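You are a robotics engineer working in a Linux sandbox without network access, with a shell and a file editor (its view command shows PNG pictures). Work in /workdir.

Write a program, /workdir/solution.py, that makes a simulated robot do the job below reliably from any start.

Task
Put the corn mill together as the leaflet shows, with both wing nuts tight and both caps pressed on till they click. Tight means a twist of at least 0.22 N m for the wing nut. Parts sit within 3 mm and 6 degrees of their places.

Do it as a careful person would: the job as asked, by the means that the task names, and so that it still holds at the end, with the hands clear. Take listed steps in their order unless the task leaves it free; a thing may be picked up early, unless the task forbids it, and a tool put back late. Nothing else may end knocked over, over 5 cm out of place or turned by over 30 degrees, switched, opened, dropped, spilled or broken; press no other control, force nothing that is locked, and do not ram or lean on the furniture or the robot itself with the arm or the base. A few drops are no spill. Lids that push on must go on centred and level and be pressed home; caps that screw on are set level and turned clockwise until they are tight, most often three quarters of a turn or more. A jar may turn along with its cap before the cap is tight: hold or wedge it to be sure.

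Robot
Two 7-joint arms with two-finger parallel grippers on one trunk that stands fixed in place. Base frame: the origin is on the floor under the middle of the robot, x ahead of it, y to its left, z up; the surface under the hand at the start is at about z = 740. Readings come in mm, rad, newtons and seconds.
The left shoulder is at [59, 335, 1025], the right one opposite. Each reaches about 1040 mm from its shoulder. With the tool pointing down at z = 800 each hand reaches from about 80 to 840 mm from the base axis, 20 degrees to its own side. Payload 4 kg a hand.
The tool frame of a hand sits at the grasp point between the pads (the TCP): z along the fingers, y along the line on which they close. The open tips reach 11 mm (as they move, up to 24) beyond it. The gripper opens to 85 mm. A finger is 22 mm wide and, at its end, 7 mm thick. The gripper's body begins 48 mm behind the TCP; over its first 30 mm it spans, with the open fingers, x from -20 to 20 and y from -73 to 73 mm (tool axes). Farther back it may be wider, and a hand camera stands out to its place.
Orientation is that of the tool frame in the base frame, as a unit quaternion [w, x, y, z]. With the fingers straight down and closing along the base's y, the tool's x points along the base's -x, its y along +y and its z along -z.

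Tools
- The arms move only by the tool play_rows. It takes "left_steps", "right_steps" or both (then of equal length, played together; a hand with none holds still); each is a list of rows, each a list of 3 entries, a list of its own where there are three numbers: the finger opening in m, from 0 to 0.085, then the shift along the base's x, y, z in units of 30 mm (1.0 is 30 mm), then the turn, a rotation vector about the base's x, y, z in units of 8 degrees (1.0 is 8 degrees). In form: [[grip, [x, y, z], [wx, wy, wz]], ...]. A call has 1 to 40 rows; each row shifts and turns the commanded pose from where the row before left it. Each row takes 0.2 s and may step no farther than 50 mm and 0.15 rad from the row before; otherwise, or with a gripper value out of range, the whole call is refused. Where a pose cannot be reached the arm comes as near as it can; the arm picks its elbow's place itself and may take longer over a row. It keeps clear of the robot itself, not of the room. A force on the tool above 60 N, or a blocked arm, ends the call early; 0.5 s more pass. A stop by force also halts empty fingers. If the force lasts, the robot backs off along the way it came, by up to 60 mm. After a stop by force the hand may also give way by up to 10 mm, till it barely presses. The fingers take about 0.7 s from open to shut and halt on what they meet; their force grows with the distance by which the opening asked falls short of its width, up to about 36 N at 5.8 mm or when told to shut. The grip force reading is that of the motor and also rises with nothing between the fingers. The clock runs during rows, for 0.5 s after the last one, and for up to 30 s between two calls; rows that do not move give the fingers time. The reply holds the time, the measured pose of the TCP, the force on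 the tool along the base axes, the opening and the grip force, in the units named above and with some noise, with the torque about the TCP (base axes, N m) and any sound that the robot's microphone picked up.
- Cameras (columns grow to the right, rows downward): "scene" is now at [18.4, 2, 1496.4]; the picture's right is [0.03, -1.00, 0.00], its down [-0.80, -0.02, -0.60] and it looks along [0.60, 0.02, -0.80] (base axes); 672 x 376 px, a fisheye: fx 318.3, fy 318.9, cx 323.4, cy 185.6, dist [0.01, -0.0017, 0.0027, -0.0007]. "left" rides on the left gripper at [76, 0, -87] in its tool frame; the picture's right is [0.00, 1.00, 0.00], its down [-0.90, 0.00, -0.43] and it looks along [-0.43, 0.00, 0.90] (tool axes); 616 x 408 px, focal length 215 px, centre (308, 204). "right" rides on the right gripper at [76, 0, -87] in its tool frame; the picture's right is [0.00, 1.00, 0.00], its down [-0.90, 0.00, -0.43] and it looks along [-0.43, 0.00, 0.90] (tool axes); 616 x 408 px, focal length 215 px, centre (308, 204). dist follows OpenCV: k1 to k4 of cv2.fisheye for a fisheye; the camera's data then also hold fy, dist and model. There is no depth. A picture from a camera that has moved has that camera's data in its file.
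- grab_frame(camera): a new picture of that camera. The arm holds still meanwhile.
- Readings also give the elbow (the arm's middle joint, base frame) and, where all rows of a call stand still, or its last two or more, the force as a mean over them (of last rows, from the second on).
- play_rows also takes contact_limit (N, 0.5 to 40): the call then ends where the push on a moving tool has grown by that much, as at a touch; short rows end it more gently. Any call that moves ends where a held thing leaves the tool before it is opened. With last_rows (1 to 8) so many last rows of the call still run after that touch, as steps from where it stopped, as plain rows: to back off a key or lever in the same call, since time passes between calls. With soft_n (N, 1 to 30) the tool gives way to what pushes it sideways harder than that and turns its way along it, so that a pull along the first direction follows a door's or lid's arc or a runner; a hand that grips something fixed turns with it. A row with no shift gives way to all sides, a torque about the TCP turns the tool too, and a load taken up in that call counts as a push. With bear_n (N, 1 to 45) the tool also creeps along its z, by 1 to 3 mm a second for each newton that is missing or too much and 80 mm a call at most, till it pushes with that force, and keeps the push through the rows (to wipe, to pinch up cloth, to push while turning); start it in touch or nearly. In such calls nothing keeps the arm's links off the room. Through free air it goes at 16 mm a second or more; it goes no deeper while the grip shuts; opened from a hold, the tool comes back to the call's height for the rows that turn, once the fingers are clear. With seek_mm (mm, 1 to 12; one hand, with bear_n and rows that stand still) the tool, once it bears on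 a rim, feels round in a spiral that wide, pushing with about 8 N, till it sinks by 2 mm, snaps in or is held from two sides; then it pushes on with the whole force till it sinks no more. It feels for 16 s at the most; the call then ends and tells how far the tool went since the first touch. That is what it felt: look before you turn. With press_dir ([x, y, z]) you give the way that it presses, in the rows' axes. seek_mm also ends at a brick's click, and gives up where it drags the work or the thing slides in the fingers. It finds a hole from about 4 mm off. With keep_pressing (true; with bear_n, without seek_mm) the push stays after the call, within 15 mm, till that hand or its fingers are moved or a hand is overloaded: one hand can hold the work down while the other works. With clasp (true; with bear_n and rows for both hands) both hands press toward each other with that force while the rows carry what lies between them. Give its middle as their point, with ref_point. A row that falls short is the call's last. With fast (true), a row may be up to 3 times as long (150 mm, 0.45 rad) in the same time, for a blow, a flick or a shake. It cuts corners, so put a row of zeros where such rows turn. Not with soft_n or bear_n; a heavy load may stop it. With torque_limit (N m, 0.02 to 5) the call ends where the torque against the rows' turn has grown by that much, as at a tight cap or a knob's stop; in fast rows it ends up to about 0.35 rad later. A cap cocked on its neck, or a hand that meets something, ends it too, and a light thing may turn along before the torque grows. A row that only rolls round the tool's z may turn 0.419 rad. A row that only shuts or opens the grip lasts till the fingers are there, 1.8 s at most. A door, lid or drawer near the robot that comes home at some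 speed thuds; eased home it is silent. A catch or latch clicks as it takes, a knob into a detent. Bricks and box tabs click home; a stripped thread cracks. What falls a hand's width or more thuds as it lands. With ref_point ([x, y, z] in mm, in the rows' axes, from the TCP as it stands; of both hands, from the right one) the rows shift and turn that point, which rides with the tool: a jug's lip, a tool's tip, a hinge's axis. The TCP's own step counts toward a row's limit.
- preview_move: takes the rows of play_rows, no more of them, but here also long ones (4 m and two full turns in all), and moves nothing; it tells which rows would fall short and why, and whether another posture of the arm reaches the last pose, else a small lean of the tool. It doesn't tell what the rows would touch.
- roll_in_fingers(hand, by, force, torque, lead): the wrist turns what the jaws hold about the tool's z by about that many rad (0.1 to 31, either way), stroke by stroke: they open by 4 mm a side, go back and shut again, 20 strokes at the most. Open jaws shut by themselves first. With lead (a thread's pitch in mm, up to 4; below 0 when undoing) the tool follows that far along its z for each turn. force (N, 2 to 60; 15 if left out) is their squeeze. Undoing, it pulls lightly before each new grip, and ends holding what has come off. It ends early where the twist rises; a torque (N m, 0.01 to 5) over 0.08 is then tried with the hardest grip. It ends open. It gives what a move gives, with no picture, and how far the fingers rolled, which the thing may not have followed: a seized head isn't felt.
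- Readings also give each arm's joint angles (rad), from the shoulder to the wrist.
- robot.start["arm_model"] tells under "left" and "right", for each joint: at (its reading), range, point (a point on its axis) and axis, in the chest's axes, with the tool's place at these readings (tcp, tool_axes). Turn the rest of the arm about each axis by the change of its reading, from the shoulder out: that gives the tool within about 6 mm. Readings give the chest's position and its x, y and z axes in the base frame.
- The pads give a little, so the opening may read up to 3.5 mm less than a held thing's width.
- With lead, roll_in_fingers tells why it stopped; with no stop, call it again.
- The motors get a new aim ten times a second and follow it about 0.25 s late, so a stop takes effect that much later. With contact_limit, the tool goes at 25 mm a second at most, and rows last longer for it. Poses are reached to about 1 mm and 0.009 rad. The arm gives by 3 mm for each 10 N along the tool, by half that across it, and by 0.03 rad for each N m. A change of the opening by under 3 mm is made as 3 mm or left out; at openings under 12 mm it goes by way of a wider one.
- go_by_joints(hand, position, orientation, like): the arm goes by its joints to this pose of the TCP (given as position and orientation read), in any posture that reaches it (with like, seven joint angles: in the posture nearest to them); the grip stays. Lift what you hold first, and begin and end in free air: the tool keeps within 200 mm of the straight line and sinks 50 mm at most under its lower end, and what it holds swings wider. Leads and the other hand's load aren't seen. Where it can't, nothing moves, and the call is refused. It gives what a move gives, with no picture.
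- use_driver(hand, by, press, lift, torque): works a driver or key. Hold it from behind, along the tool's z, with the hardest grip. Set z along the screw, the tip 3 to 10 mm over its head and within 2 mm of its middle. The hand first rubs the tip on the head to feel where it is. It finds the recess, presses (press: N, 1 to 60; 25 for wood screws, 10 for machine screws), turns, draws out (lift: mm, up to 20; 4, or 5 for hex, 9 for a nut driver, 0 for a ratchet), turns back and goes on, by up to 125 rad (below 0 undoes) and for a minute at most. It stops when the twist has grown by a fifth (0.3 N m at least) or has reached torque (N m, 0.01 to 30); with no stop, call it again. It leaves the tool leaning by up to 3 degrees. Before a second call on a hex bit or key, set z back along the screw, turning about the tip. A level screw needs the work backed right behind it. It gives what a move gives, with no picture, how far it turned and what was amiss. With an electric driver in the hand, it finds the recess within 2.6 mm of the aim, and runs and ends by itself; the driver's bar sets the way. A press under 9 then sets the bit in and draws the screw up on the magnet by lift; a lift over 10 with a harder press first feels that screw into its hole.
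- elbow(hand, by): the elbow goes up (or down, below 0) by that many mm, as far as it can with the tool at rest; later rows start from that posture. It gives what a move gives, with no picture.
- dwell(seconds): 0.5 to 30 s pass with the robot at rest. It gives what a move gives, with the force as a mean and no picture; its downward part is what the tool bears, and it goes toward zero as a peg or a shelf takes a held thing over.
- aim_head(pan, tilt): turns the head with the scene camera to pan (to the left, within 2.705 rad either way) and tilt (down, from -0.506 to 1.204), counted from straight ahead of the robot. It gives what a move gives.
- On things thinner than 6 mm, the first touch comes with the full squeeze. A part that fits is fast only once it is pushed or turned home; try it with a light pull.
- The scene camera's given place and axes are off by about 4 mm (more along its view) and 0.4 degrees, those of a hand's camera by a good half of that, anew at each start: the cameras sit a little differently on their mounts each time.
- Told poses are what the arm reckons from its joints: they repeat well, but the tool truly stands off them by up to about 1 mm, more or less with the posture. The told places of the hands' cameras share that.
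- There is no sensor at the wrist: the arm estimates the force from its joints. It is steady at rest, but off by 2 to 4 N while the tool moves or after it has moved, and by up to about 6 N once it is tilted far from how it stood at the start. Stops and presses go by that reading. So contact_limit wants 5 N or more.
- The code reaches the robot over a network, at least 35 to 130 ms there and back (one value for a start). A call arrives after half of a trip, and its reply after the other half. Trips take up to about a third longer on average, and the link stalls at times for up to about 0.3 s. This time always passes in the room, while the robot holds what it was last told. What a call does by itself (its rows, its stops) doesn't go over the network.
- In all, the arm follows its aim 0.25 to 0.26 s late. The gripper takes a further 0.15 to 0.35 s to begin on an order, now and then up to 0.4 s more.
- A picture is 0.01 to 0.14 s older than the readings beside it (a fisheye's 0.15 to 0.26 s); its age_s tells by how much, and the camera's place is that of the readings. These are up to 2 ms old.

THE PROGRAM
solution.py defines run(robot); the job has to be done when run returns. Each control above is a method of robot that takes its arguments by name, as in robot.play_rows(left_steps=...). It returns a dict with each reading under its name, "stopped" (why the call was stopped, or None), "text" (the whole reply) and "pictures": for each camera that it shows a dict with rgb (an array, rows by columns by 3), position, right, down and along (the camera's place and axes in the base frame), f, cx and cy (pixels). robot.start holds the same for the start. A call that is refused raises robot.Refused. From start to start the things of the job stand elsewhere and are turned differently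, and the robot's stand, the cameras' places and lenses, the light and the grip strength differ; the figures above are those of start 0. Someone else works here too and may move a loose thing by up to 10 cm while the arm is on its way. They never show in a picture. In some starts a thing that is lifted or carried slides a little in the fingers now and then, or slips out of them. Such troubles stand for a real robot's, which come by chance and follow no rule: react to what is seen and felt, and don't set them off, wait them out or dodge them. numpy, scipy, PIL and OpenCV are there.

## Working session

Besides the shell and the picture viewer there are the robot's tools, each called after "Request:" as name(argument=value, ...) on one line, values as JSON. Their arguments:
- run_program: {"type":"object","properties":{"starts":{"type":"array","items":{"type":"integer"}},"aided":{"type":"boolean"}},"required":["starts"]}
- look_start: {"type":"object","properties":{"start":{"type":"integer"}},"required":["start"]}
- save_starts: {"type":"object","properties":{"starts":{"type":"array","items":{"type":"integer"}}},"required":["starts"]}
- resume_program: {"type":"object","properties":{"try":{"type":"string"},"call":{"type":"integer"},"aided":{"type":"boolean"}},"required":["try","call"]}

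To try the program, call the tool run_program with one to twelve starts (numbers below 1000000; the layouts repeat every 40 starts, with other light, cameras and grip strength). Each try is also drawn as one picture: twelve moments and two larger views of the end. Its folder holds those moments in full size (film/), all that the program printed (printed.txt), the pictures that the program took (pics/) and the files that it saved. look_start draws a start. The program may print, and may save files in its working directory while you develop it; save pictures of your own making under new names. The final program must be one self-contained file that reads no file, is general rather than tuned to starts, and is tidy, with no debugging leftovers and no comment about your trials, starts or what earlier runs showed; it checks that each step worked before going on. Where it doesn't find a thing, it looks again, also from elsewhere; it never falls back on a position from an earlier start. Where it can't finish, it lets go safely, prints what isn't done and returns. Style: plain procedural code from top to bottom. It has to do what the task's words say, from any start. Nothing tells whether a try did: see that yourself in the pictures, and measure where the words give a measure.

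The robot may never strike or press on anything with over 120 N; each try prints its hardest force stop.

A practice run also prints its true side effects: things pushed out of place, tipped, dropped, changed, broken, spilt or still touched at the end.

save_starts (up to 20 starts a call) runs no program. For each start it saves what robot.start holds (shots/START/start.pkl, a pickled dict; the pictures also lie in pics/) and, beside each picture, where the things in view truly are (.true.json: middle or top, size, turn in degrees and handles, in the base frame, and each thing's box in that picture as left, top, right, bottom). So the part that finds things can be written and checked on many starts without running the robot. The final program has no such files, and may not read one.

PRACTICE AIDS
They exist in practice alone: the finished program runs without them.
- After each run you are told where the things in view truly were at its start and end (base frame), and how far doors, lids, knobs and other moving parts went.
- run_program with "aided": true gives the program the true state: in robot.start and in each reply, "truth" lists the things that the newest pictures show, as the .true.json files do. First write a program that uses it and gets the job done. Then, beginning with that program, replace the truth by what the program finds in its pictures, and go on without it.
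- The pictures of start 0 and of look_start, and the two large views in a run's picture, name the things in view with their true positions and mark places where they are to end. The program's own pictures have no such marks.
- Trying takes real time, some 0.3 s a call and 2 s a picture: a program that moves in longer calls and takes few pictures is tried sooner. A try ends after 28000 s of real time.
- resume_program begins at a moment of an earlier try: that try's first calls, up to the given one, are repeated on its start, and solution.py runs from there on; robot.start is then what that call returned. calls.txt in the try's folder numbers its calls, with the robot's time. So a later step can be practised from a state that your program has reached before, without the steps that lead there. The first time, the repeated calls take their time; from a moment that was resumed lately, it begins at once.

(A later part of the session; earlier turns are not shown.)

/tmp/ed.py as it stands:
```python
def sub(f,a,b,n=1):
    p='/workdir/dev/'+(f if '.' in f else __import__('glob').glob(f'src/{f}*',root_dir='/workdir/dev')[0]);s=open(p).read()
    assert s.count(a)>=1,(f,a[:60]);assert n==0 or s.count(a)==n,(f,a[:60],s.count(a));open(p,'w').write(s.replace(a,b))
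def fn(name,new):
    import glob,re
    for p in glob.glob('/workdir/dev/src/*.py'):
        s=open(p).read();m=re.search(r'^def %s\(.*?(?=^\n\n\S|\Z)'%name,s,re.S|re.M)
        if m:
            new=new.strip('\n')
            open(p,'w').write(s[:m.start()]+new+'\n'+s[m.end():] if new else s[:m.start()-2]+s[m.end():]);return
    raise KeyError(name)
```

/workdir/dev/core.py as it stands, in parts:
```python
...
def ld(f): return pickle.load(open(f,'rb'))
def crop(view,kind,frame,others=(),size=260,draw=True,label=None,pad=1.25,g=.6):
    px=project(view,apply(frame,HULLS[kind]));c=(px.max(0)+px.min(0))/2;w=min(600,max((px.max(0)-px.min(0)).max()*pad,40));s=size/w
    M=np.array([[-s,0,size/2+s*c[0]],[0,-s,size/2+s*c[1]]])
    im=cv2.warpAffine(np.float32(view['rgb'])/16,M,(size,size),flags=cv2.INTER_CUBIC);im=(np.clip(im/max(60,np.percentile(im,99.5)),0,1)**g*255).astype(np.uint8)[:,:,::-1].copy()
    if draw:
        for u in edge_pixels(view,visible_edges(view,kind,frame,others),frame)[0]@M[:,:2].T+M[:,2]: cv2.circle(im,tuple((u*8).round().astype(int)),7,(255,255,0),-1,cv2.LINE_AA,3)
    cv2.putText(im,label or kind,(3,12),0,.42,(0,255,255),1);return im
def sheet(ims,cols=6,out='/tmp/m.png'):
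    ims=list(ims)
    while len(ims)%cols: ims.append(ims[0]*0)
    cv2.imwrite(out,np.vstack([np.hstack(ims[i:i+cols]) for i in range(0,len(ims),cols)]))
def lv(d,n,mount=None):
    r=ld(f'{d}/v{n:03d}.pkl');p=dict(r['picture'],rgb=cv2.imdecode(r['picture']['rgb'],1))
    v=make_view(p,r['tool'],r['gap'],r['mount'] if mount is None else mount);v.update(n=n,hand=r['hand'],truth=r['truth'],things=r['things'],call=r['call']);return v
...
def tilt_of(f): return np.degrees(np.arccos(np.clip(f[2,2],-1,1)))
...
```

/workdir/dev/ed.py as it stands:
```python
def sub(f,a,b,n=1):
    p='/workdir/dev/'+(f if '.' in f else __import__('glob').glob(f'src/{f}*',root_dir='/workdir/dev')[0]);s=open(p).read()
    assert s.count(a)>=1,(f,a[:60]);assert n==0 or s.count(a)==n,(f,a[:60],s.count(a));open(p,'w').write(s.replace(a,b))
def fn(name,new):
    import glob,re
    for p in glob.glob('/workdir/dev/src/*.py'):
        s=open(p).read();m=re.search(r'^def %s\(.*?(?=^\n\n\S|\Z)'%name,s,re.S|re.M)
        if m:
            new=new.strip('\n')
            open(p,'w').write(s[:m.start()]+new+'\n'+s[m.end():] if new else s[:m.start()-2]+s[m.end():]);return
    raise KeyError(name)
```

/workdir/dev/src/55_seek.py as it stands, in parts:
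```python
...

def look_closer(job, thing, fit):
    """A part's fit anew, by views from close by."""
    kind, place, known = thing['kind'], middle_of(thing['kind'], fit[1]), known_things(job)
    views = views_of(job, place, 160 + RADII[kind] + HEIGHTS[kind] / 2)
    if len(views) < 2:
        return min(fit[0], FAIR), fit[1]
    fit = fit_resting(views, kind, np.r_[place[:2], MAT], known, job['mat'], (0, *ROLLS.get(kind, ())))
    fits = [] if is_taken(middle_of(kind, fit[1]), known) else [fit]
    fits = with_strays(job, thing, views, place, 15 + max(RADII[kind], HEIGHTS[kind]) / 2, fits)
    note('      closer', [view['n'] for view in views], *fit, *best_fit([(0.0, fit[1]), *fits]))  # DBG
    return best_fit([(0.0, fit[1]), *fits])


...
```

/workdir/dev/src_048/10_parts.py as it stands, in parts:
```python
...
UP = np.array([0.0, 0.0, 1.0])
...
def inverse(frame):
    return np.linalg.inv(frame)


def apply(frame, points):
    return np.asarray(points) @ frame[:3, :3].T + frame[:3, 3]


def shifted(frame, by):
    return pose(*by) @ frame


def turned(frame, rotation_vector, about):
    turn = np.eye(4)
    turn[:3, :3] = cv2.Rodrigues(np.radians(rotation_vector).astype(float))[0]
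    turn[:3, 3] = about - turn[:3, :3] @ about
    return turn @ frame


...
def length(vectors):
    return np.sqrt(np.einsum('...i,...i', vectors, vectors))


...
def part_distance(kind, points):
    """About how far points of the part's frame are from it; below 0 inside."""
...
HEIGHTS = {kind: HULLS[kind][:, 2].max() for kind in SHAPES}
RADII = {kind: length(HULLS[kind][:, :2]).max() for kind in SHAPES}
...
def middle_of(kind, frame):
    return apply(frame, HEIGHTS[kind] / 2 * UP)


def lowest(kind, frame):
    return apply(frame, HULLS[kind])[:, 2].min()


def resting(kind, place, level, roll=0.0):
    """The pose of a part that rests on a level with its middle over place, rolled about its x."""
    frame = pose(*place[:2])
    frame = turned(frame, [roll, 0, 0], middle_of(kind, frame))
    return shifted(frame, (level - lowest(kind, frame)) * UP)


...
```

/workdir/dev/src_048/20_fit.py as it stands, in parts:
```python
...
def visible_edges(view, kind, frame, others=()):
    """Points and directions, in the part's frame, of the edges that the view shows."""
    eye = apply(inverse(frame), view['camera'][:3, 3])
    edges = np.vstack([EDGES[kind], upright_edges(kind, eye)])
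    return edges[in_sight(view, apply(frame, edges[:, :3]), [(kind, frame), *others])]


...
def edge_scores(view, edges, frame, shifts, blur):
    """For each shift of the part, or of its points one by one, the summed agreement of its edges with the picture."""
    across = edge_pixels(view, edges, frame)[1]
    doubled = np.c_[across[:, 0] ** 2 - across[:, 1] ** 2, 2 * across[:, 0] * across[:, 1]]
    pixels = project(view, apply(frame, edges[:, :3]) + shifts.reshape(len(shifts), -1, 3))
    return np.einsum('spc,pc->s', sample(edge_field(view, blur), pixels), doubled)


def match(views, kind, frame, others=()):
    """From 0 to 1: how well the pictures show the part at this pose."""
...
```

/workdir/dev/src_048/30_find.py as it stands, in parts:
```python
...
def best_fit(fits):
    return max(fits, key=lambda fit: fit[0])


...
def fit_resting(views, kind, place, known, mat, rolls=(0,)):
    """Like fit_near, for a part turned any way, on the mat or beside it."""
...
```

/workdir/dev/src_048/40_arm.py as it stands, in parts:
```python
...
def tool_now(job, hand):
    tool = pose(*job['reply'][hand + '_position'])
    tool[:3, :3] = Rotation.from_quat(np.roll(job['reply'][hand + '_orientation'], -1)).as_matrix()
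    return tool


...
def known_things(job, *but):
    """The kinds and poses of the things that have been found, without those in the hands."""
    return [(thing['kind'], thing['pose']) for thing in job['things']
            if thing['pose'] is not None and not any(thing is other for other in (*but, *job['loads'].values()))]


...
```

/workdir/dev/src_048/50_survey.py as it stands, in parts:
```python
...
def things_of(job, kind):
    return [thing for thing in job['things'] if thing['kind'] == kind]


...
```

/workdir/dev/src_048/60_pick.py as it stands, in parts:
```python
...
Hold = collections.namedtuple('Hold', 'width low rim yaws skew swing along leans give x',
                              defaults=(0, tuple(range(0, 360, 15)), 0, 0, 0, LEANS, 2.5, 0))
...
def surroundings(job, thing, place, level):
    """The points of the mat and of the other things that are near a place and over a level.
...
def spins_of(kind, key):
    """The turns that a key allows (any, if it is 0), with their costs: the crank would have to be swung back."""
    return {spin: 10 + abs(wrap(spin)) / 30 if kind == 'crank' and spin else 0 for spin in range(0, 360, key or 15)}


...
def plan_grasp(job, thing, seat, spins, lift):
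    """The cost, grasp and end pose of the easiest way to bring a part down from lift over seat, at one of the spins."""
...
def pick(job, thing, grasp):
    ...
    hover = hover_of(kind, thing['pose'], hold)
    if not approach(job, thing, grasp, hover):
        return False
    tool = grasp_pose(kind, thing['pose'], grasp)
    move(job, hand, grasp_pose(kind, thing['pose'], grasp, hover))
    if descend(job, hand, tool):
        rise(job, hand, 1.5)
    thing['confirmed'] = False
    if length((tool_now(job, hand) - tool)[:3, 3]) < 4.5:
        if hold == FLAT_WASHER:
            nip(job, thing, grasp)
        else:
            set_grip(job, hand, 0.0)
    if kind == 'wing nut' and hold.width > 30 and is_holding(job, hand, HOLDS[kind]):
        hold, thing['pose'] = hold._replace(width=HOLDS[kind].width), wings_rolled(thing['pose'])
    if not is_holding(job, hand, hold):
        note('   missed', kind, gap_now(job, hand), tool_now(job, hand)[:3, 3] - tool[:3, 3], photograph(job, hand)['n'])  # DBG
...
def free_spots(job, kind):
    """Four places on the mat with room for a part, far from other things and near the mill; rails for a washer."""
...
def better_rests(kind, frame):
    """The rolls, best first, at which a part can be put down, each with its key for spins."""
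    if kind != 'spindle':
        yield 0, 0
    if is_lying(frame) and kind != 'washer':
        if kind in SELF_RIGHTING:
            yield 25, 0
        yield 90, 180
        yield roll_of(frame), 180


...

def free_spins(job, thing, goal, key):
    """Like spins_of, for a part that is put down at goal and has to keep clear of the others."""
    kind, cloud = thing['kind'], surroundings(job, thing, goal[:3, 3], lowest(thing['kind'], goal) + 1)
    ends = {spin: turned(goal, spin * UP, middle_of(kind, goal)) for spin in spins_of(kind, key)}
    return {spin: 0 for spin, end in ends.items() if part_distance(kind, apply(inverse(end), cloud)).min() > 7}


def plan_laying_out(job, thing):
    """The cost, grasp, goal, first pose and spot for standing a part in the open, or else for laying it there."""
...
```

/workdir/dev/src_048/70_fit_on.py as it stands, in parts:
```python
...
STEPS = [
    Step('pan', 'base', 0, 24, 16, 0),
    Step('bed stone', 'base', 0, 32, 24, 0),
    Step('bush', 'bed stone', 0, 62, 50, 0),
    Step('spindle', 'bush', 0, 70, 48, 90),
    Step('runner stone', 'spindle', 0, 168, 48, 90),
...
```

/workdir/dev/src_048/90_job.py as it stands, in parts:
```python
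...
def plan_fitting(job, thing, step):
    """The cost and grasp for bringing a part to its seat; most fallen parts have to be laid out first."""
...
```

```bash
cd /workdir/dev; cat > a_.py <<'E'
from ed import *
sub('55','''def look_closer(''','''def showing(views, kind, frame, known):
    """From 0 to 1: if enough of a part is in sight to go by; a few edges of a hidden one would fit anywhere."""
    whole = max(len(visible_edges(view, kind, frame)) for view in views)
    return min(sum(len(visible_edges(view, kind, frame, known)) for view in views) / max(0.7 * whole, 1), 1)


def look_closer(''')
sub('55','''15 + max(RADII[kind], HEIGHTS[kind]) / 2, fits)
''','''15 + max(RADII[kind], HEIGHTS[kind]) / 2, fits)
    fits = [(score * showing(views, kind, frame, known), frame) for score, frame in fits]
''')
E
python3 a_.py; cat > a_.py <<'E'
from core import *
d='/workdir/runs/048_start160'
job=ld(d+'/ck14_3.pkl')[0]; known=known_things(job)
for ns,p in (((189,190,191),(749,87)),((199,200,201),(748,61)),((205,206),(750,54)),((215,216,217),(748,68))):
    vs=[lv(d,n) for n in ns]
    s,f=fit_resting(vs,'wing nut',np.r_[p,750.],known,job['mat'],(0,90,128))
    print(s,f[:3,3],[len(visible_edges(v,'wing nut',f,known)) for v in vs],showing(vs,'wing nut',f,known))
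E
python3 a_.py; X='plan ' ./sl 048_start165 '== step 3 ' 64
```

```text
0.9344768251462751 [749.95  87.1  757.69] [56, 0, 0] 0.7476635514018692
1.1687528277602344 [757.76  64.9  757.77] [63, 0, 0] 0.8181818181818182
1.3301260477708607 [758.74  56.84 757.61] [0, 67] 0.8945260347129507
1.0900458837615266 [758.57  61.63 757.71] [69, 0, 0] 0.8880308880308881
== step 3 spindle call 113 t 205.6
   sight spindle [39] 1.09 [0.44] <633.2 -71.8 750.0 yaw 2.7> [-0.04 0.28 0. ]
   sight spindle [39, 40] 1.17 [0.44 0.5 ] <633.3 -71.6 750.0 yaw 3.2> [0.14 0.21 0. ]
    #120 223.9 r cont=9 [632.5 -70.6 889.5] yaw 93.1 F [-1.3 0.7 1.8] Tz 0.1 gap 26.7 | 
   gripped spindle 41 7.2 moved [-0.93 0.77 -0. ] held [ 23.09 -0.16 137.58] 0.5
== step 3h spindle call 123 t 227.2
   load 42 slide -9 gain 0.08 
    #128 240.9 r cont=9 [583.7 99.6 960. ] yaw -0.1 F [0.4 0.3 1.3] Tz -0.05 gap 6 | STOP6 force
   lower 48 -> 70.5 [0.85 0.2 ]
    #129 242.4 r cont=9 [583.7 100.6 959.7] yaw -0.1 F [-1.3 0.8 1.8] Tz -0.06 gap 6 | STOP4 force
   lower 48 -> 70.2 [0.85 0.92]
   load 43 slide -8 gain 0.03 
    #131 259.7 r bear=10 seek=4 [584.5 100.3 959.2] yaw -1.2 F [-2.3 -1. 8.3] Tz 0.01 gap 6 | the right tool went since the first touch: [0.2, 0.4, -0
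   sought 69.7 [1.1 1.68]
    #132 261.1 r cont=9 [584.9 100.6 959.2] yaw 0.7 F [-2. -1.7 1.6] Tz -0.04 gap 6 | STOP4 force
   lower 48 -> 69.7 [0.94 0.76]
   load 44 slide -7 gain 0.02 
    #134 278.4 r bear=10 seek=4 [584.6 101.8 958.4] yaw 0.1 F [-1.1 -1.6 6.9] Tz 0.02 gap 6 | the right tool went since the first touch: [0.0, 0.7, -0
   sought 68.9 [0.63 1.24]
    #135 279.9 r cont=9 [585. 102.1 958.4] yaw 0.6 F [-1.2 -0.3 1.9] Tz -0.05 gap 6 | STOP5 force
   lower 48 -> 68.9 [2.15 3.13]
   load 45 slide -7.5 gain 0.12 
    #137 297.2 r bear=10 seek=4 [586.3 101.1 957.1] yaw -0.2 F [-0.9 -0.2 8.2] Tz -0.08 gap 6 | the right tool went since the first touch: [1.0, -1.1,
   sought 67.6 [3.72 2.56]
   load 46 slide -5 gain 0.07 
    #142 303.1 r cont=9 [583.9 99.6 957.6] yaw -0.1 F [-0.2 -0.5 1.6] Tz -0.11 gap 6 | STOP7 force
   lower 48 -> 68.1 [ 0.72 -0.02]
    #143 304.6 r cont=9 [584. 99.5 957.5] yaw 0.0 F [-1.3 0.3 1.2] Tz -0.14 gap 6 | STOP5 force
   lower 48 -> 68 [1.38 0.69]
   load 47 slide -7 gain 0.13 
    #145 321.9 r bear=10 seek=4 [586.3 102.7 956.1] yaw -0.1 F [ 1.5 -0.3 7.2] Tz 0.04 gap 6 | the right tool went since the first touch: [2.8, 3.2, -
   sought 66.6 [3.96 3.63]
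    #146 323.4 r cont=9 [587.2 103.2 955.7] yaw 0.2 F [-0.6 0. 1.2] Tz 0 gap 6 | STOP4 force
   lower 48 -> 66.2 [3.74 4.07]
   load 48 slide -7 gain 0.09 
    #148 340.7 r bear=10 seek=4 [585.6 103.6 955.1] yaw 0.2 F [ 1. -0.9 8.9] Tz 0 gap 6 | the right tool went since the first touch: [-1.2, -0.9, -0.9
   sought 65.6 [2.14 4.47]
    #149 342.2 r cont=9 [584.5 104.4 954.6] yaw 0.2 F [ 0.4 -0.1 0.2] Tz -0.02 gap 6 | STOP4 force
   lower 48 -> 65.1 [1.04 5.83]
   load 49 slide -5.5 gain 0.06 
    #151 359.5 r bear=10 seek=4 [585. 104.1 953.9] yaw 0.3 F [-0.1 -1. 7.4] Tz 0.07 gap 5.7 | the right tool went since the first touch: [0.1, 0.0, -0
   sought 64.4 [1.27 4.95]
TROUBLE the spindle does not go down 50
   load 51 slide 3.5 gain 0.01 
    #157 374.6 r cont=9 [633.3 -71.6 905.4] yaw 93.5 F [-0.4 0.4 0.9] Tz 0.02 gap 5.7 | STOP10 force
    #158 391.8 r bear=8 seek=4 [630.9 -72.8 905. ] yaw 93.1 F [ 1. -0.5 7.2] Tz 0.01 gap 6 | the right tool went since the first touch: [-3.0, -0.7, -
== step 3 spindle call 160 t 394.9
   sight spindle [52] -0.02 [-0.01] <637.1 -64.8 750.0 yaw -3.2 tilt 0.1> [4.73 6.01 0. ]
   seek spindle [632.54 -70.78 750. ] [53, 54, 55] (0.8664 <629.4 68.6 756.8 yaw 3.0 tilt 90.7>)
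      closer [56, 57, 58] 0.8909 <634.2 73.1 756.5 yaw 0.6 tilt 90.5> 0.8909 <634.2 73.1 756.5 yaw 0.6 tilt 90.5>
   sight spindle [59] 1.14 [0.46] <636.5 67.3 756.7 yaw 0.3 tilt 90.7> [ 2.25 -5.75 0.19]
   sight spindle [59, 60] 1.18 [0.45 0.49] <627.9 66.8 757.1 yaw 4.3 tilt 91.0> [-8.52 -0.56 0.37]
   sight spindle [61] 1.1 [0.44] <637.4 68.7 757.2 yaw -0.1 tilt 91.0> [9.47 1.9 0.04]
   sight spindle [61, 62] 1.11 [0.37 0.52] <627.5 75.6 758.6 yaw 4.6 tilt 92.2> [-9.92 6.97 1.41]
   sight spindle [63] 1.18 [0.47] <636.5 69.0 759.2 yaw 0.5 tilt 92.7> [ 9.03 -6.66 0.59]
   sight spindle [63, 64] 1.14 [0.37 0.55] <626.6 76.2 759.7 yaw 5.2 tilt 93.1> [-9.89 7.22 0.52]
    #191 496.1 l cont=9 [636.3 -23.1 775.8] yaw -84.9 F [-0.7 -0.8 2.4] Tz 0.06 gap 17.7 | 
   gripped spindle 65 9.6 moved [-0.43 -0.05 -1.05] held [95.2 -1.15 34.74] 0.24
   load 66 slide 5 gain 0.03 
    #199 513.7 l cont=9 [583.5 424.7 775.7] yaw 90.2 F [-0.4 -0.6 0.2] Tz 0.2 gap 9.6 | 
   sight spindle [67] -0 [-0.] <597.1 334.0 756.0 yaw -176.1 tilt 90.0> [12.85 8.17 0. ]
   seek spindle [584.22 397.55 750. ] [68, 69, 70] (0.7273 <581.7 512.0 755.5 yaw 1.0 tilt 89.5>)
      closer [71, 72, 73] 1.073 <582.5 512.0 756.9 yaw 0.7 tilt 90.7> 1.073 <582.5 512.0 756.9 yaw 0.7 tilt 90.7>
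   sight spindle [74] 0.81 [0.33] <586.0 510.1 758.2 yaw 0.3 tilt 91.7> [ 3.51 -1.9 1.35]
```

```bash
cd /workdir/dev; X='    #\|seek spindle' ./sl 048_start165 'sight spindle .74' 140 | grep -v 'sight spindle \[[0-9]*\]' | sed 's/spindle //' | cut -c1-110 | awk '/plan/{l=$0;next} {if(l)print l; l=""; print}' | head -64; cat > a_.py <<'E'
from core import *
d='/workdir/runs/048_start160'
job=ld(d+'/ck14_3.pkl')[0]; known=known_things(job); ims=[]
for ns,p,k in (((199,200,201),(748,61),0),((205,206),(750,54),1)):
    vs=[lv(d,n) for n in ns]
    s,f=fit_resting(vs,'wing nut',np.r_[p,750.],known,job['mat'],(0,90,128))
    ims.append(crop(vs[k],'wing nut',f,known,size=360,pad=2))
d='/workdir/runs/048_start165'
for n in (41,42,43,46):
    v=lv(d,n); t=[t for t in ld(f'{d}/v042.pkl')['things'] if t['kind']=='spindle'][0]
    ims.append(crop(v,'spindle',v['tool']@t['held'],size=360,pad=1.3))
sheet(ims,3)
E
python3 a_.py
```

```text
   sight [74, 75] 0.97 [0.4 0.38] <583.2 512.0 757.5 yaw 0.4 tilt 91.3> [-2.81 1.96 -0.73]
   gripped 76 9.9 moved [ 0.36 -0.22 0.18] held [61.45 0.53 18.21] 0.28
   load 77 slide 2 gain -0 
   plan 1.784 (left 9.8 270 0 0 29.8) <544.3 489.4 756.0 yaw 0.0 tilt 90.0>
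   sight [78, 79] 1.02 [0.38 0.44] <624.3 387.3 758.8 yaw -0.2 tilt 92.2> [0.01 0.1 0.68]
   gripped 80 9.9 moved [-0.17 -0.25 -0.41] held [61.55 0.56 15.78] 0.38
   load 81 slide 0.5 gain 0 
   plan 1.775 (left 9.8 270 0 0 29.8) <624.0 389.2 756.0 yaw 0.0 tilt 90.0>
   sight [82, 83] 0.99 [0.36 0.43] <544.3 489.2 758.1 yaw 0.2 tilt 91.6> [-0.08 -0.06 0.54]
   gripped 84 9.9 moved [0.67 0.09 0.38] held [62.3 0.5 16.45] 0.4
   load 85 slide -1.5 gain 0 
   plan 1.784 (left 9.8 270 0 0 29.8) <544.3 489.4 756.0 yaw 0.0 tilt 90.0>
   sight [86, 87] 1.04 [0.36 0.47] <624.1 389.4 758.8 yaw 0.1 tilt 92.0> [-2.87 -0.19 -0.13]
   gripped 88 9.9 moved [ 1.08 -0.52 -0.06] held [61.29 0.27 15.79] 0.43
   load 89 slide 0.5 gain 0 
   plan 1.775 (left 9.8 270 0 0 29.8) <624.0 389.2 756.0 yaw 0.0 tilt 90.0>
   sight [90, 91] 0.96 [0.36 0.41] <544.6 489.6 757.8 yaw -0.1 tilt 91.7> [-2.65 -0.19 1.04]
   gripped 92 9.9 moved [ 0.04 -0.69 -1.99] held [61.49 0.26 18.16] 0.39
   load 93 slide -0.5 gain 0 
   plan 1.784 (left 9.8 270 0 0 29.8) <544.3 489.4 756.0 yaw 0.0 tilt 90.0>
   sight [94, 95] 1 [0.37 0.43] <624.0 389.4 758.6 yaw -0.1 tilt 91.9> [-0.18 0.21 0.14]
   gripped 96 9.9 moved [ 0.74 -0.01 0.24] held [61.79 0.58 15.66] 0.41
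   load 97 slide -0.5 gain 0 
   plan 1.775 (left 9.8 270 0 0 29.8) <624.0 389.2 756.0 yaw 0.0 tilt 90.0>
   sight [98, 99] 0.93 [0.36 0.38] <544.8 489.5 758.3 yaw -0.1 tilt 91.9> [-2.83 -0.31 0.04]
   gripped 100 9.9 moved [ 0.76 -0.1 0.05] held [61.27 0.46 16.05] 0.38
   load 101 slide 1 gain 0 
   plan 1.784 (left 9.8 270 0 0 29.8) <544.3 489.4 756.0 yaw 0.0 tilt 90.0>
   sight [102, 103] 1.03 [0.38 0.44] <623.8 390.2 757.9 yaw 0.1 tilt 91.6> [-2.72 2.03 0.54]
   gripped 104 9.9 moved [ 0.69 -0.11 -0.08] held [61.89 0.36 17.31] 0.38
   load 105 slide 2.5 gain -0 
   plan 1.775 (left 9.8 270 0 0 29.8) <624.0 389.2 756.0 yaw 0.0 tilt 90.0>
   sight [106, 107] 0.93 [0.36 0.38] <544.4 489.4 757.6 yaw -0.1 tilt 91.4> [-2.57 -0.04 0.11]
   gripped 108 9.9 moved [ 0.13 -0.1 0.22] held [61.35 0.44 17.22] 0.37
   load 109 slide -1.5 gain 0.01 
TROUBLE the could not be picked up 110
== step 3 call 345 t 754.3
   plan 1.784 (left 9.8 270 0 0 29.8) <544.3 489.4 756.0 yaw 0.0 tilt 90.0>
   sight [111, 112] 1.06 [0.37 0.48] <624.7 387.3 759.2 yaw -0.3 tilt 92.4> [-2.69 -0.22 0.25]
   gripped 113 9.9 moved [ 1.07 -0.01 -0.64] held [62.36 0.19 15.62] 0.43
   load 114 slide -2 gain 0.01 
   plan 1.775 (left 9.8 270 0 0 29.8) <624.0 389.2 756.0 yaw 0.0 tilt 90.0>
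   sight [115, 116] 0.94 [0.35 0.4 ] <543.4 489.7 757.7 yaw 0.4 tilt 91.2> [-0.23 -1.79 0.9 ]
   gripped 117 9.9 moved [-0. -0.3 0.6] held [61.67 0.17 16.9 ] 0.41
   load 118 slide -1.5 gain 0.01 
   plan 1.784 (left 9.8 270 0 0 29.8) <544.3 489.4 756.0 yaw 0.0 tilt 90.0>
   sight [119, 120] 0.99 [0.36 0.42] <624.4 389.4 757.9 yaw -0.1 tilt 91.7> [-2.74 -0.19 0.18]
   gripped 121 9.9 moved [ 0.14 -0.07 0.8 ] held [61.99 0.47 15.55] 0.4
   load 122 slide -0.5 gain 0 
   plan 1.775 (left 9.8 270 0 0 29.8) <624.0 389.2 756.0 yaw 0.0 tilt 90.0>
   sight [123, 124] 0.99 [0.35 0.45] <543.9 489.3 758.0 yaw 0.0 tilt 91.6> [-0.19 -0.1 0.37]
   gripped 125 9.9 moved [1.07 0.02 0.39] held [61.57 0.5 15.83] 0.4
   load 126 slide -1.5 gain 0.01 
   plan 1.784 (left 9.8 270 0 0 29.8) <544.3 489.4 756.0 yaw 0.0 tilt 90.0>
   sight [127, 128] 1 [0.39 0.41] <624.0 390.0 758.1 yaw -0.0 tilt 91.4> [0.34 2.23 1.09]
   gripped 129 9.9 moved [ 1. -0.25 -0.55] held [61.87 0.55 18. ] 0.37
   load 130 slide -1.5 gain 0 
   plan 1.775 (left 9.8 270 0 0 29.8) <624.0 389.2 756.0 yaw 0.0 tilt 90.0>
   sight [131, 132] 1.04 [0.39 0.44] <543.7 489.9 757.4 yaw 0.0 tilt 91.2> [-0.32 2.1 0.29]
   gripped 133 9.9 moved [ 0.83 -0.26 0.06] held [61.33 0.68 17.47] 0.35
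   load 134 slide 2 gain -0 
   plan 1.784 (left 9.8 270 0 0 29.8) <544.3 489.4 756.0 yaw 0.0 tilt 90.0>
   sight [135, 136] 0.97 [0.36 0.41] <623.8 387.3 758.8 yaw 0.1 tilt 92.0> [-0.21 0.15 0.41]
   gripped 137 9.9 moved [ 0.48 0.21 -0.25] held [62.53 0.36 16.79] 0.39
```

View /tmp/m.png

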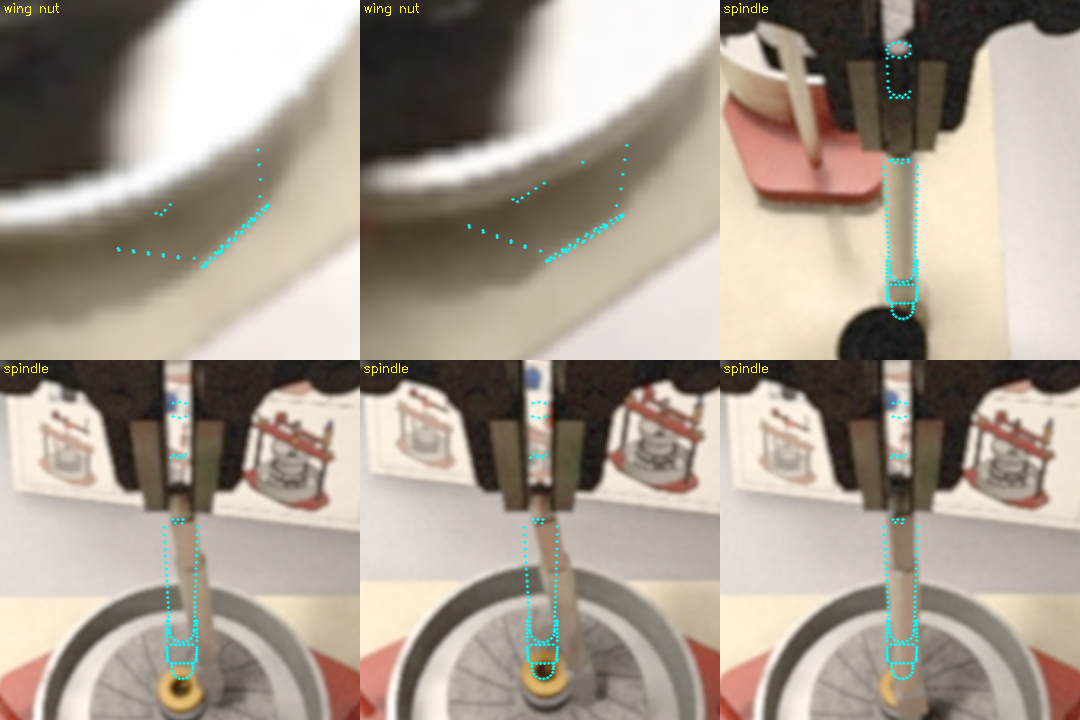

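```bash
cd /workdir/dev; cat > a_.py <<'E'
from ed import *
fn('showing','''def showing(views, kind, frame, known):
    """How much of a part is in sight, all views together; the few edges of a hidden one would fit anywhere."""
    whole = max(len(visible_edges(view, kind, frame)) for view in views)
    return sum(len(visible_edges(view, kind, frame, known)) for view in views) / max(whole, 1)
''')
sub('55','(score * showing(views, kind, frame, known), frame)','(min(score, 0.8 * showing(views, kind, frame, known)), frame)')
fn('free_spins','''def onward_cost(job, thing, frame):
    """What it would cost to bring a spindle that lies at frame to its seat; other parts are stood up first."""
    if thing['kind'] != 'spindle' or thing['seat'] is None:
        return 0
    return plan_grasp(job, dict(thing, pose=frame, misses=[]), thing['seat'], spins_of('spindle', 90), 45)[0] / 2


def free_spins(job, thing, goal, key):
    """Like spins_of, for a part that is put down at goal and has to keep clear of the others."""
    kind, cloud = thing['kind'], surroundings(job, thing, goal[:3, 3], lowest(thing['kind'], goal) + 1)
    ends = {spin: turned(goal, spin * UP, middle_of(kind, goal)) for spin in spins_of(kind, key)}
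    return {spin: onward_cost(job, thing, end) for spin, end in ends.items()
            if part_distance(kind, apply(inverse(end), cloud)).min() > 7}
''')
sub('60','''        yield 90, 180
''','''        yield 90, 45 if kind == 'spindle' else 180
''')
sub('60','''    if length((tool_now(job, hand) - tool)[:3, 3]) < 4.5:''','''    if length((tool_now(job, hand) - tool)[:3, 3]) < (9 if hold.along else 4.5):''')
E
python3 a_.py; grep -n "'spindle':" src/10*; sed -n "/^def edge_scores(/,/^$/p;/^def spins_of(/,/^$/p" src/*; cat > a_.py <<'E'
from core import *
d='/workdir/runs/048_start165'
job=ld(d+'/ck3_3.pkl')[0]
for t in job['things']:
    if 'hold' in t: t['hold']=Hold(*t['hold'])
th=things_of(job,'spindle')[0]
t=time.time(); print(plan_fitting(job,th,STEPS[3]),time.time()-t)
for spot in free_spots(job,'spindle'): print(spot,{k:round(float(v),1) for k,v in free_spins(job,th,resting('spindle',spot,spot[2],90),45).items()},time.time()-t)
t=time.time(); r=plan_laying_out(job,th); print(r[:3],time.time()-t)
th['pose']=r[2]; print(plan_fitting(job,th,STEPS[3]))
E
python3 a_.py; for r in ../runs/04[58]_* ../runs/024_*; do echo -n "$(grep -m1 'gripped spindle' $r/log.txt | awk '{print $4}')>$(awk '/== step 3h/{p=1} p&&/ gap /{for(i=1;i<NF;i++)if($i=="gap")print $(i+1);exit}' $r/log.txt) "; done
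```

```text
132:    'spindle': [rod(4.9, 0, 110), block(12, 12, 20, 37.5), block(7, 7, 110, 132.5),
def edge_scores(view, edges, frame, shifts, blur):
    """For each shift of the part, or of its points one by one, the summed agreement of its edges with the picture."""
    across = edge_pixels(view, edges, frame)[1]
    doubled = np.c_[across[:, 0] ** 2 - across[:, 1] ** 2, 2 * across[:, 0] * across[:, 1]]
    pixels = project(view, apply(frame, edges[:, :3]) + shifts.reshape(len(shifts), -1, 3))
    return np.einsum('spc,pc->s', sample(edge_field(view, blur), pixels), doubled)

def spins_of(kind, key):
    """The turns that a key allows (any, if it is 0), with their costs: the crank would have to be swung back."""
    return {spin: 10 + abs(wrap(spin)) / 30 if kind == 'crank' and spin else 0 for spin in range(0, 360, key or 15)}

[inf, None] 0.2090895175933838
[544.27 417.64 750.  ] {0: inf, 45: 9.3, 90: inf, 135: inf, 180: 8.2, 225: 9.6, 270: inf, 315: 6.5} 1.7213284969329834
[ 422.82 -222.08  750.  ] {45: 4.1, 90: 3.7, 135: 3.5, 225: 3.4, 270: inf, 315: inf} 2.661076545715332
[ 503.05 -122.26  750.  ] {90: inf, 135: inf, 315: inf} 3.6930391788482666
[644.4  477.42 750.  ] {0: 7.6, 45: inf, 90: inf, 135: inf, 180: inf, 225: 7.1, 270: inf, 315: inf} 4.968548774719238
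(np.float64(8.390086121511665), Grasp(hand='left', hold=Hold(width=9.8, low=1, rim=0, yaws=(90, 270), skew=0, swing=0, along=62, leans=(0, 10, -10, 20, -20, 30, -30, 38, -38, 25, 45, -45, -52, -59, -65), give=2.5, x=0), yaw=270, lean=0, side=0, gap=29.8), array([[  0.71,   0.  ,  -0.71, 595.  ],
       [ -0.71,   0.  ,  -0.71, 468.38],
       [  0.  ,   1.  ,   0.  , 756.  ],
       [  0.  ,   0.  ,   0.  ,   1.  ]])) 1.7451038360595703
[np.float64(13.091386266559008), Grasp(hand='right', hold=Hold(width=9.8, low=1, rim=0, yaws=(90, 270), skew=0, swing=0, along=62, leans=(0, 10, -10, 20, -20, 30, -30, 38, -38, 25, 45, -45, -52, -59, -65), give=2.5, x=0), yaw=270, lean=-45, side=0, gap=29.8)]
6.9>6.9 6.8>6.8 7.1>7.1 6.8>6.8 7.3>6.8 6.8>6.8 6.8>6.8 7.3>6.8 6.8>6.8 6.8>6.8 7.2>7.2 6.9>6.9 6.7>6.7 6.7>6.7 7>7 7.3>7.3 7.2>6 6.8>6.8 6.9>6.9 6.7>6.7 6.8>6.8 6.8>6.8 6.8>6.8 7>6.7 6.8>6.8 7.2>7.2 7.3>7.3 6.8>6.8 6.7>6.7 > 6.7>6.7 7.2>6.9 6.7>6.7 7.2>7.2 7.2>6.8 6.8>6.8 
```

```bash
cd /workdir/dev; sed -n 132,134p src/10*; cat > a_.py <<'E'
from core import *
def hanging_pose(view, frame, others):
    fits, line = [], np.arange(-0.15, 0.15, 0.01)
    slopes = np.array(list(itertools.product(line, line, [0])))
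    for slide in range(0, 26, 2):
        trial, pivot = shifted(frame, -slide * UP), HEIGHTS['spindle'] - 4
        edges = visible_edges(view, 'spindle', trial, others)
        scores = edge_scores(view, edges, trial, slopes[:, None] * (edges[:, 2:3] - pivot), 0.8)
        trial = turned(trial, np.degrees(np.cross(UP, slopes[scores.argmax()])), apply(trial, pivot * UP))
        fits.append((match([view], 'spindle', trial, others), trial))
    print([round(float(f[0]),2) for f in fits])
    return best_fit(fits)[1]
d='/workdir/runs/048_start165'; ims=[]
t=[t for t in ld(f'{d}/v042.pkl')['things'] if t['kind']=='spindle'][0]
for n in (42,43,45,46,49,51):
    v=lv(d,n); f=hanging_pose(v,v['tool']@t['held'],[]); print(f[:3,3],tilt_of(f))
    ims.append(crop(v,'spindle',f,size=300,pad=1.3))
sheet(ims,3)
E
python3 a_.py
```

```text
    'spindle': [rod(4.9, 0, 110), block(12, 12, 20, 37.5), block(7, 7, 110, 132.5),
                rod(2.8, 132.5, 143.5)],
    'runner stone': [rod(49.9, 0, 23.5), rod(27.3, 23.5, 38), hole(rod(21.2, -1, 39)),
[0.23, 0.24, 0.29, 0.27, 0.27, 0.28, 0.27, 0.29, 0.29, 0.33, 0.33, 0.37, 0.41]
[584.18  83.04 816.91] 6.178685796936252
[0.19, 0.22, 0.23, 0.25, 0.27, 0.29, 0.29, 0.31, 0.3, 0.32, 0.33, 0.35, 0.37]
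[586.76  80.72 797.62] 8.164790923550576
[0.22, 0.23, 0.25, 0.26, 0.29, 0.29, 0.29, 0.29, 0.33, 0.35, 0.4, 0.41, 0.36]
[571.39  84.33 798.81] 9.476107472060884
[0.26, 0.28, 0.28, 0.31, 0.32, 0.34, 0.3, 0.36, 0.34, 0.37, 0.38, 0.44, 0.44]
[584.41  96.12 816.83] 1.2401392036361814
[0.28, 0.32, 0.34, 0.36, 0.33, 0.35, 0.34, 0.36, 0.37, 0.41, 0.39, 0.39, 0.37]
[581.43 103.36 797.16] 1.761808462847138
[0.41, 0.4, 0.38, 0.43, 0.41, 0.42, 0.43, 0.42, 0.45, 0.48, 0.47, 0.46, 0.43]
[632.25 -85.91 772.04] 5.908314370941027
```

View /tmp/m.png

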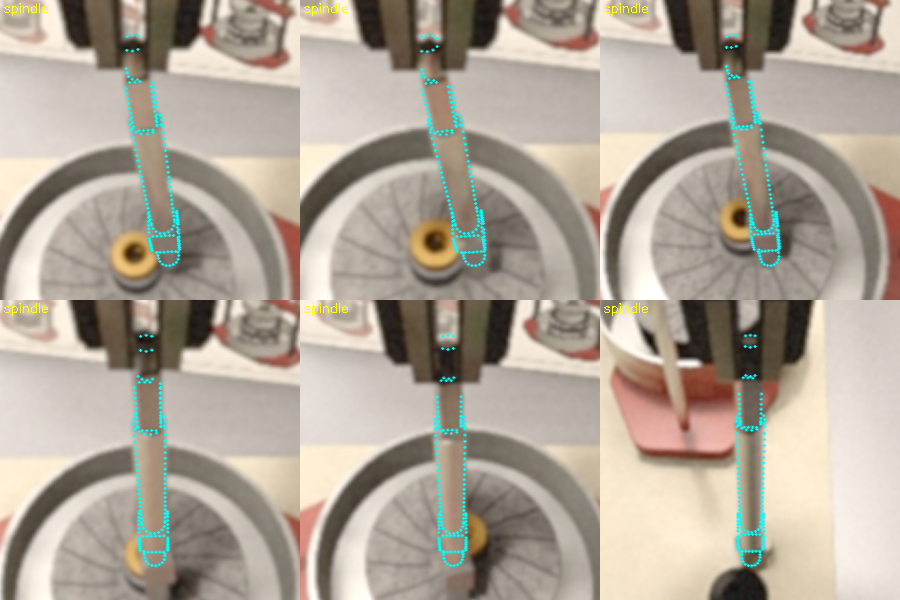

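```bash
cd /workdir/dev; ls; wc -l src/*; diff -r src src_048 | head -150; cat a_.py
```

```text
a_.py
ba.py
bias.py
build.py
cases.py
cases027.pkl
core.py
cv.py
dbg.py
dims.py
drops.py
ed.py
kin.py
lg
lib0.py
lint.py
meas.py
mont.py
sl
slid.py
src
src_021
src_023
src_024
src_026
src_027
src_034
src_037
src_041
src_045
src_048
st
stats.py
t1.py
t10.py
t11.py
t12.py
t13.py
t14.py
t15.py
t16.py
t17.py
t18.py
t2.py
t3.py
t4.py
t5.py
t6.py
t7.py
t8.py
t9.py
t_drop.py
t_main.py
t_small.py
t_survey.py
t_x.py
things1.pkl
tr.py
tune.py
vw.py
zc.py
   312 src/10_parts.py
   216 src/20_fit.py
   298 src/30_find.py
   127 src/35_stray.py
   357 src/40_arm.py
   126 src/50_survey.py
    86 src/55_seek.py
   522 src/60_pick.py
   366 src/70_fit_on.py
   188 src/80_fasten.py
   138 src/90_job.py
  2736 total
diff -r src/55_seek.py src_048/55_seek.py
38,43d37
< def showing(views, kind, frame, known):
<     """How much of a part is in sight, all views together; the few edges of a hidden one would fit anywhere."""
<     whole = max(len(visible_edges(view, kind, frame)) for view in views)
<     return sum(len(visible_edges(view, kind, frame, known)) for view in views) / max(whole, 1)
< 
< 
53d46
<     fits = [(min(score, 0.8 * showing(views, kind, frame, known)), frame) for score, frame in fits]
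diff -r src/60_pick.py src_048/60_pick.py
320c320
<     if length((tool_now(job, hand) - tool)[:3, 3]) < (9 if hold.along else 4.5):
---
>     if length((tool_now(job, hand) - tool)[:3, 3]) < 4.5:
393c393
<         yield 90, 45 if kind == 'spindle' else 180
---
>         yield 90, 180
410,416d409
< def onward_cost(job, thing, frame):
<     """What it would cost to bring a spindle that lies at frame to its seat; other parts are stood up first."""
<     if thing['kind'] != 'spindle' or thing['seat'] is None:
<         return 0
<     return plan_grasp(job, dict(thing, pose=frame, misses=[]), thing['seat'], spins_of('spindle', 90), 45)[0] / 2
< 
< 
421,422c414
<     return {spin: onward_cost(job, thing, end) for spin, end in ends.items()
<             if part_distance(kind, apply(inverse(end), cloud)).min() > 7}
---
>     return {spin: 0 for spin, end in ends.items() if part_distance(kind, apply(inverse(end), cloud)).min() > 7}
from core import *
def hanging_pose(view, frame, others):
    fits, line = [], np.arange(-0.15, 0.15, 0.01)
    slopes = np.array(list(itertools.product(line, line, [0])))
    for slide in range(0, 26, 2):
        trial, pivot = shifted(frame, -slide * UP), HEIGHTS['spindle'] - 4
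        edges = visible_edges(view, 'spindle', trial, others)
        scores = edge_scores(view, edges, trial, slopes[:, None] * (edges[:, 2:3] - pivot), 0.8)
        trial = turned(trial, np.degrees(np.cross(UP, slopes[scores.argmax()])), apply(trial, pivot * UP))
        fits.append((match([view], 'spindle', trial, others), trial))
    print([round(float(f[0]),2) for f in fits])
    return best_fit(fits)[1]
d='/workdir/runs/048_start165'; ims=[]
t=[t for t in ld(f'{d}/v042.pkl')['things'] if t['kind']=='spindle'][0]
for n in (42,43,45,46,49,51):
    v=lv(d,n); f=hanging_pose(v,v['tool']@t['held'],[]); print(f[:3,3],tilt_of(f))
    ims.append(crop(v,'spindle',f,size=300,pad=1.3))
sheet(ims,3)
```

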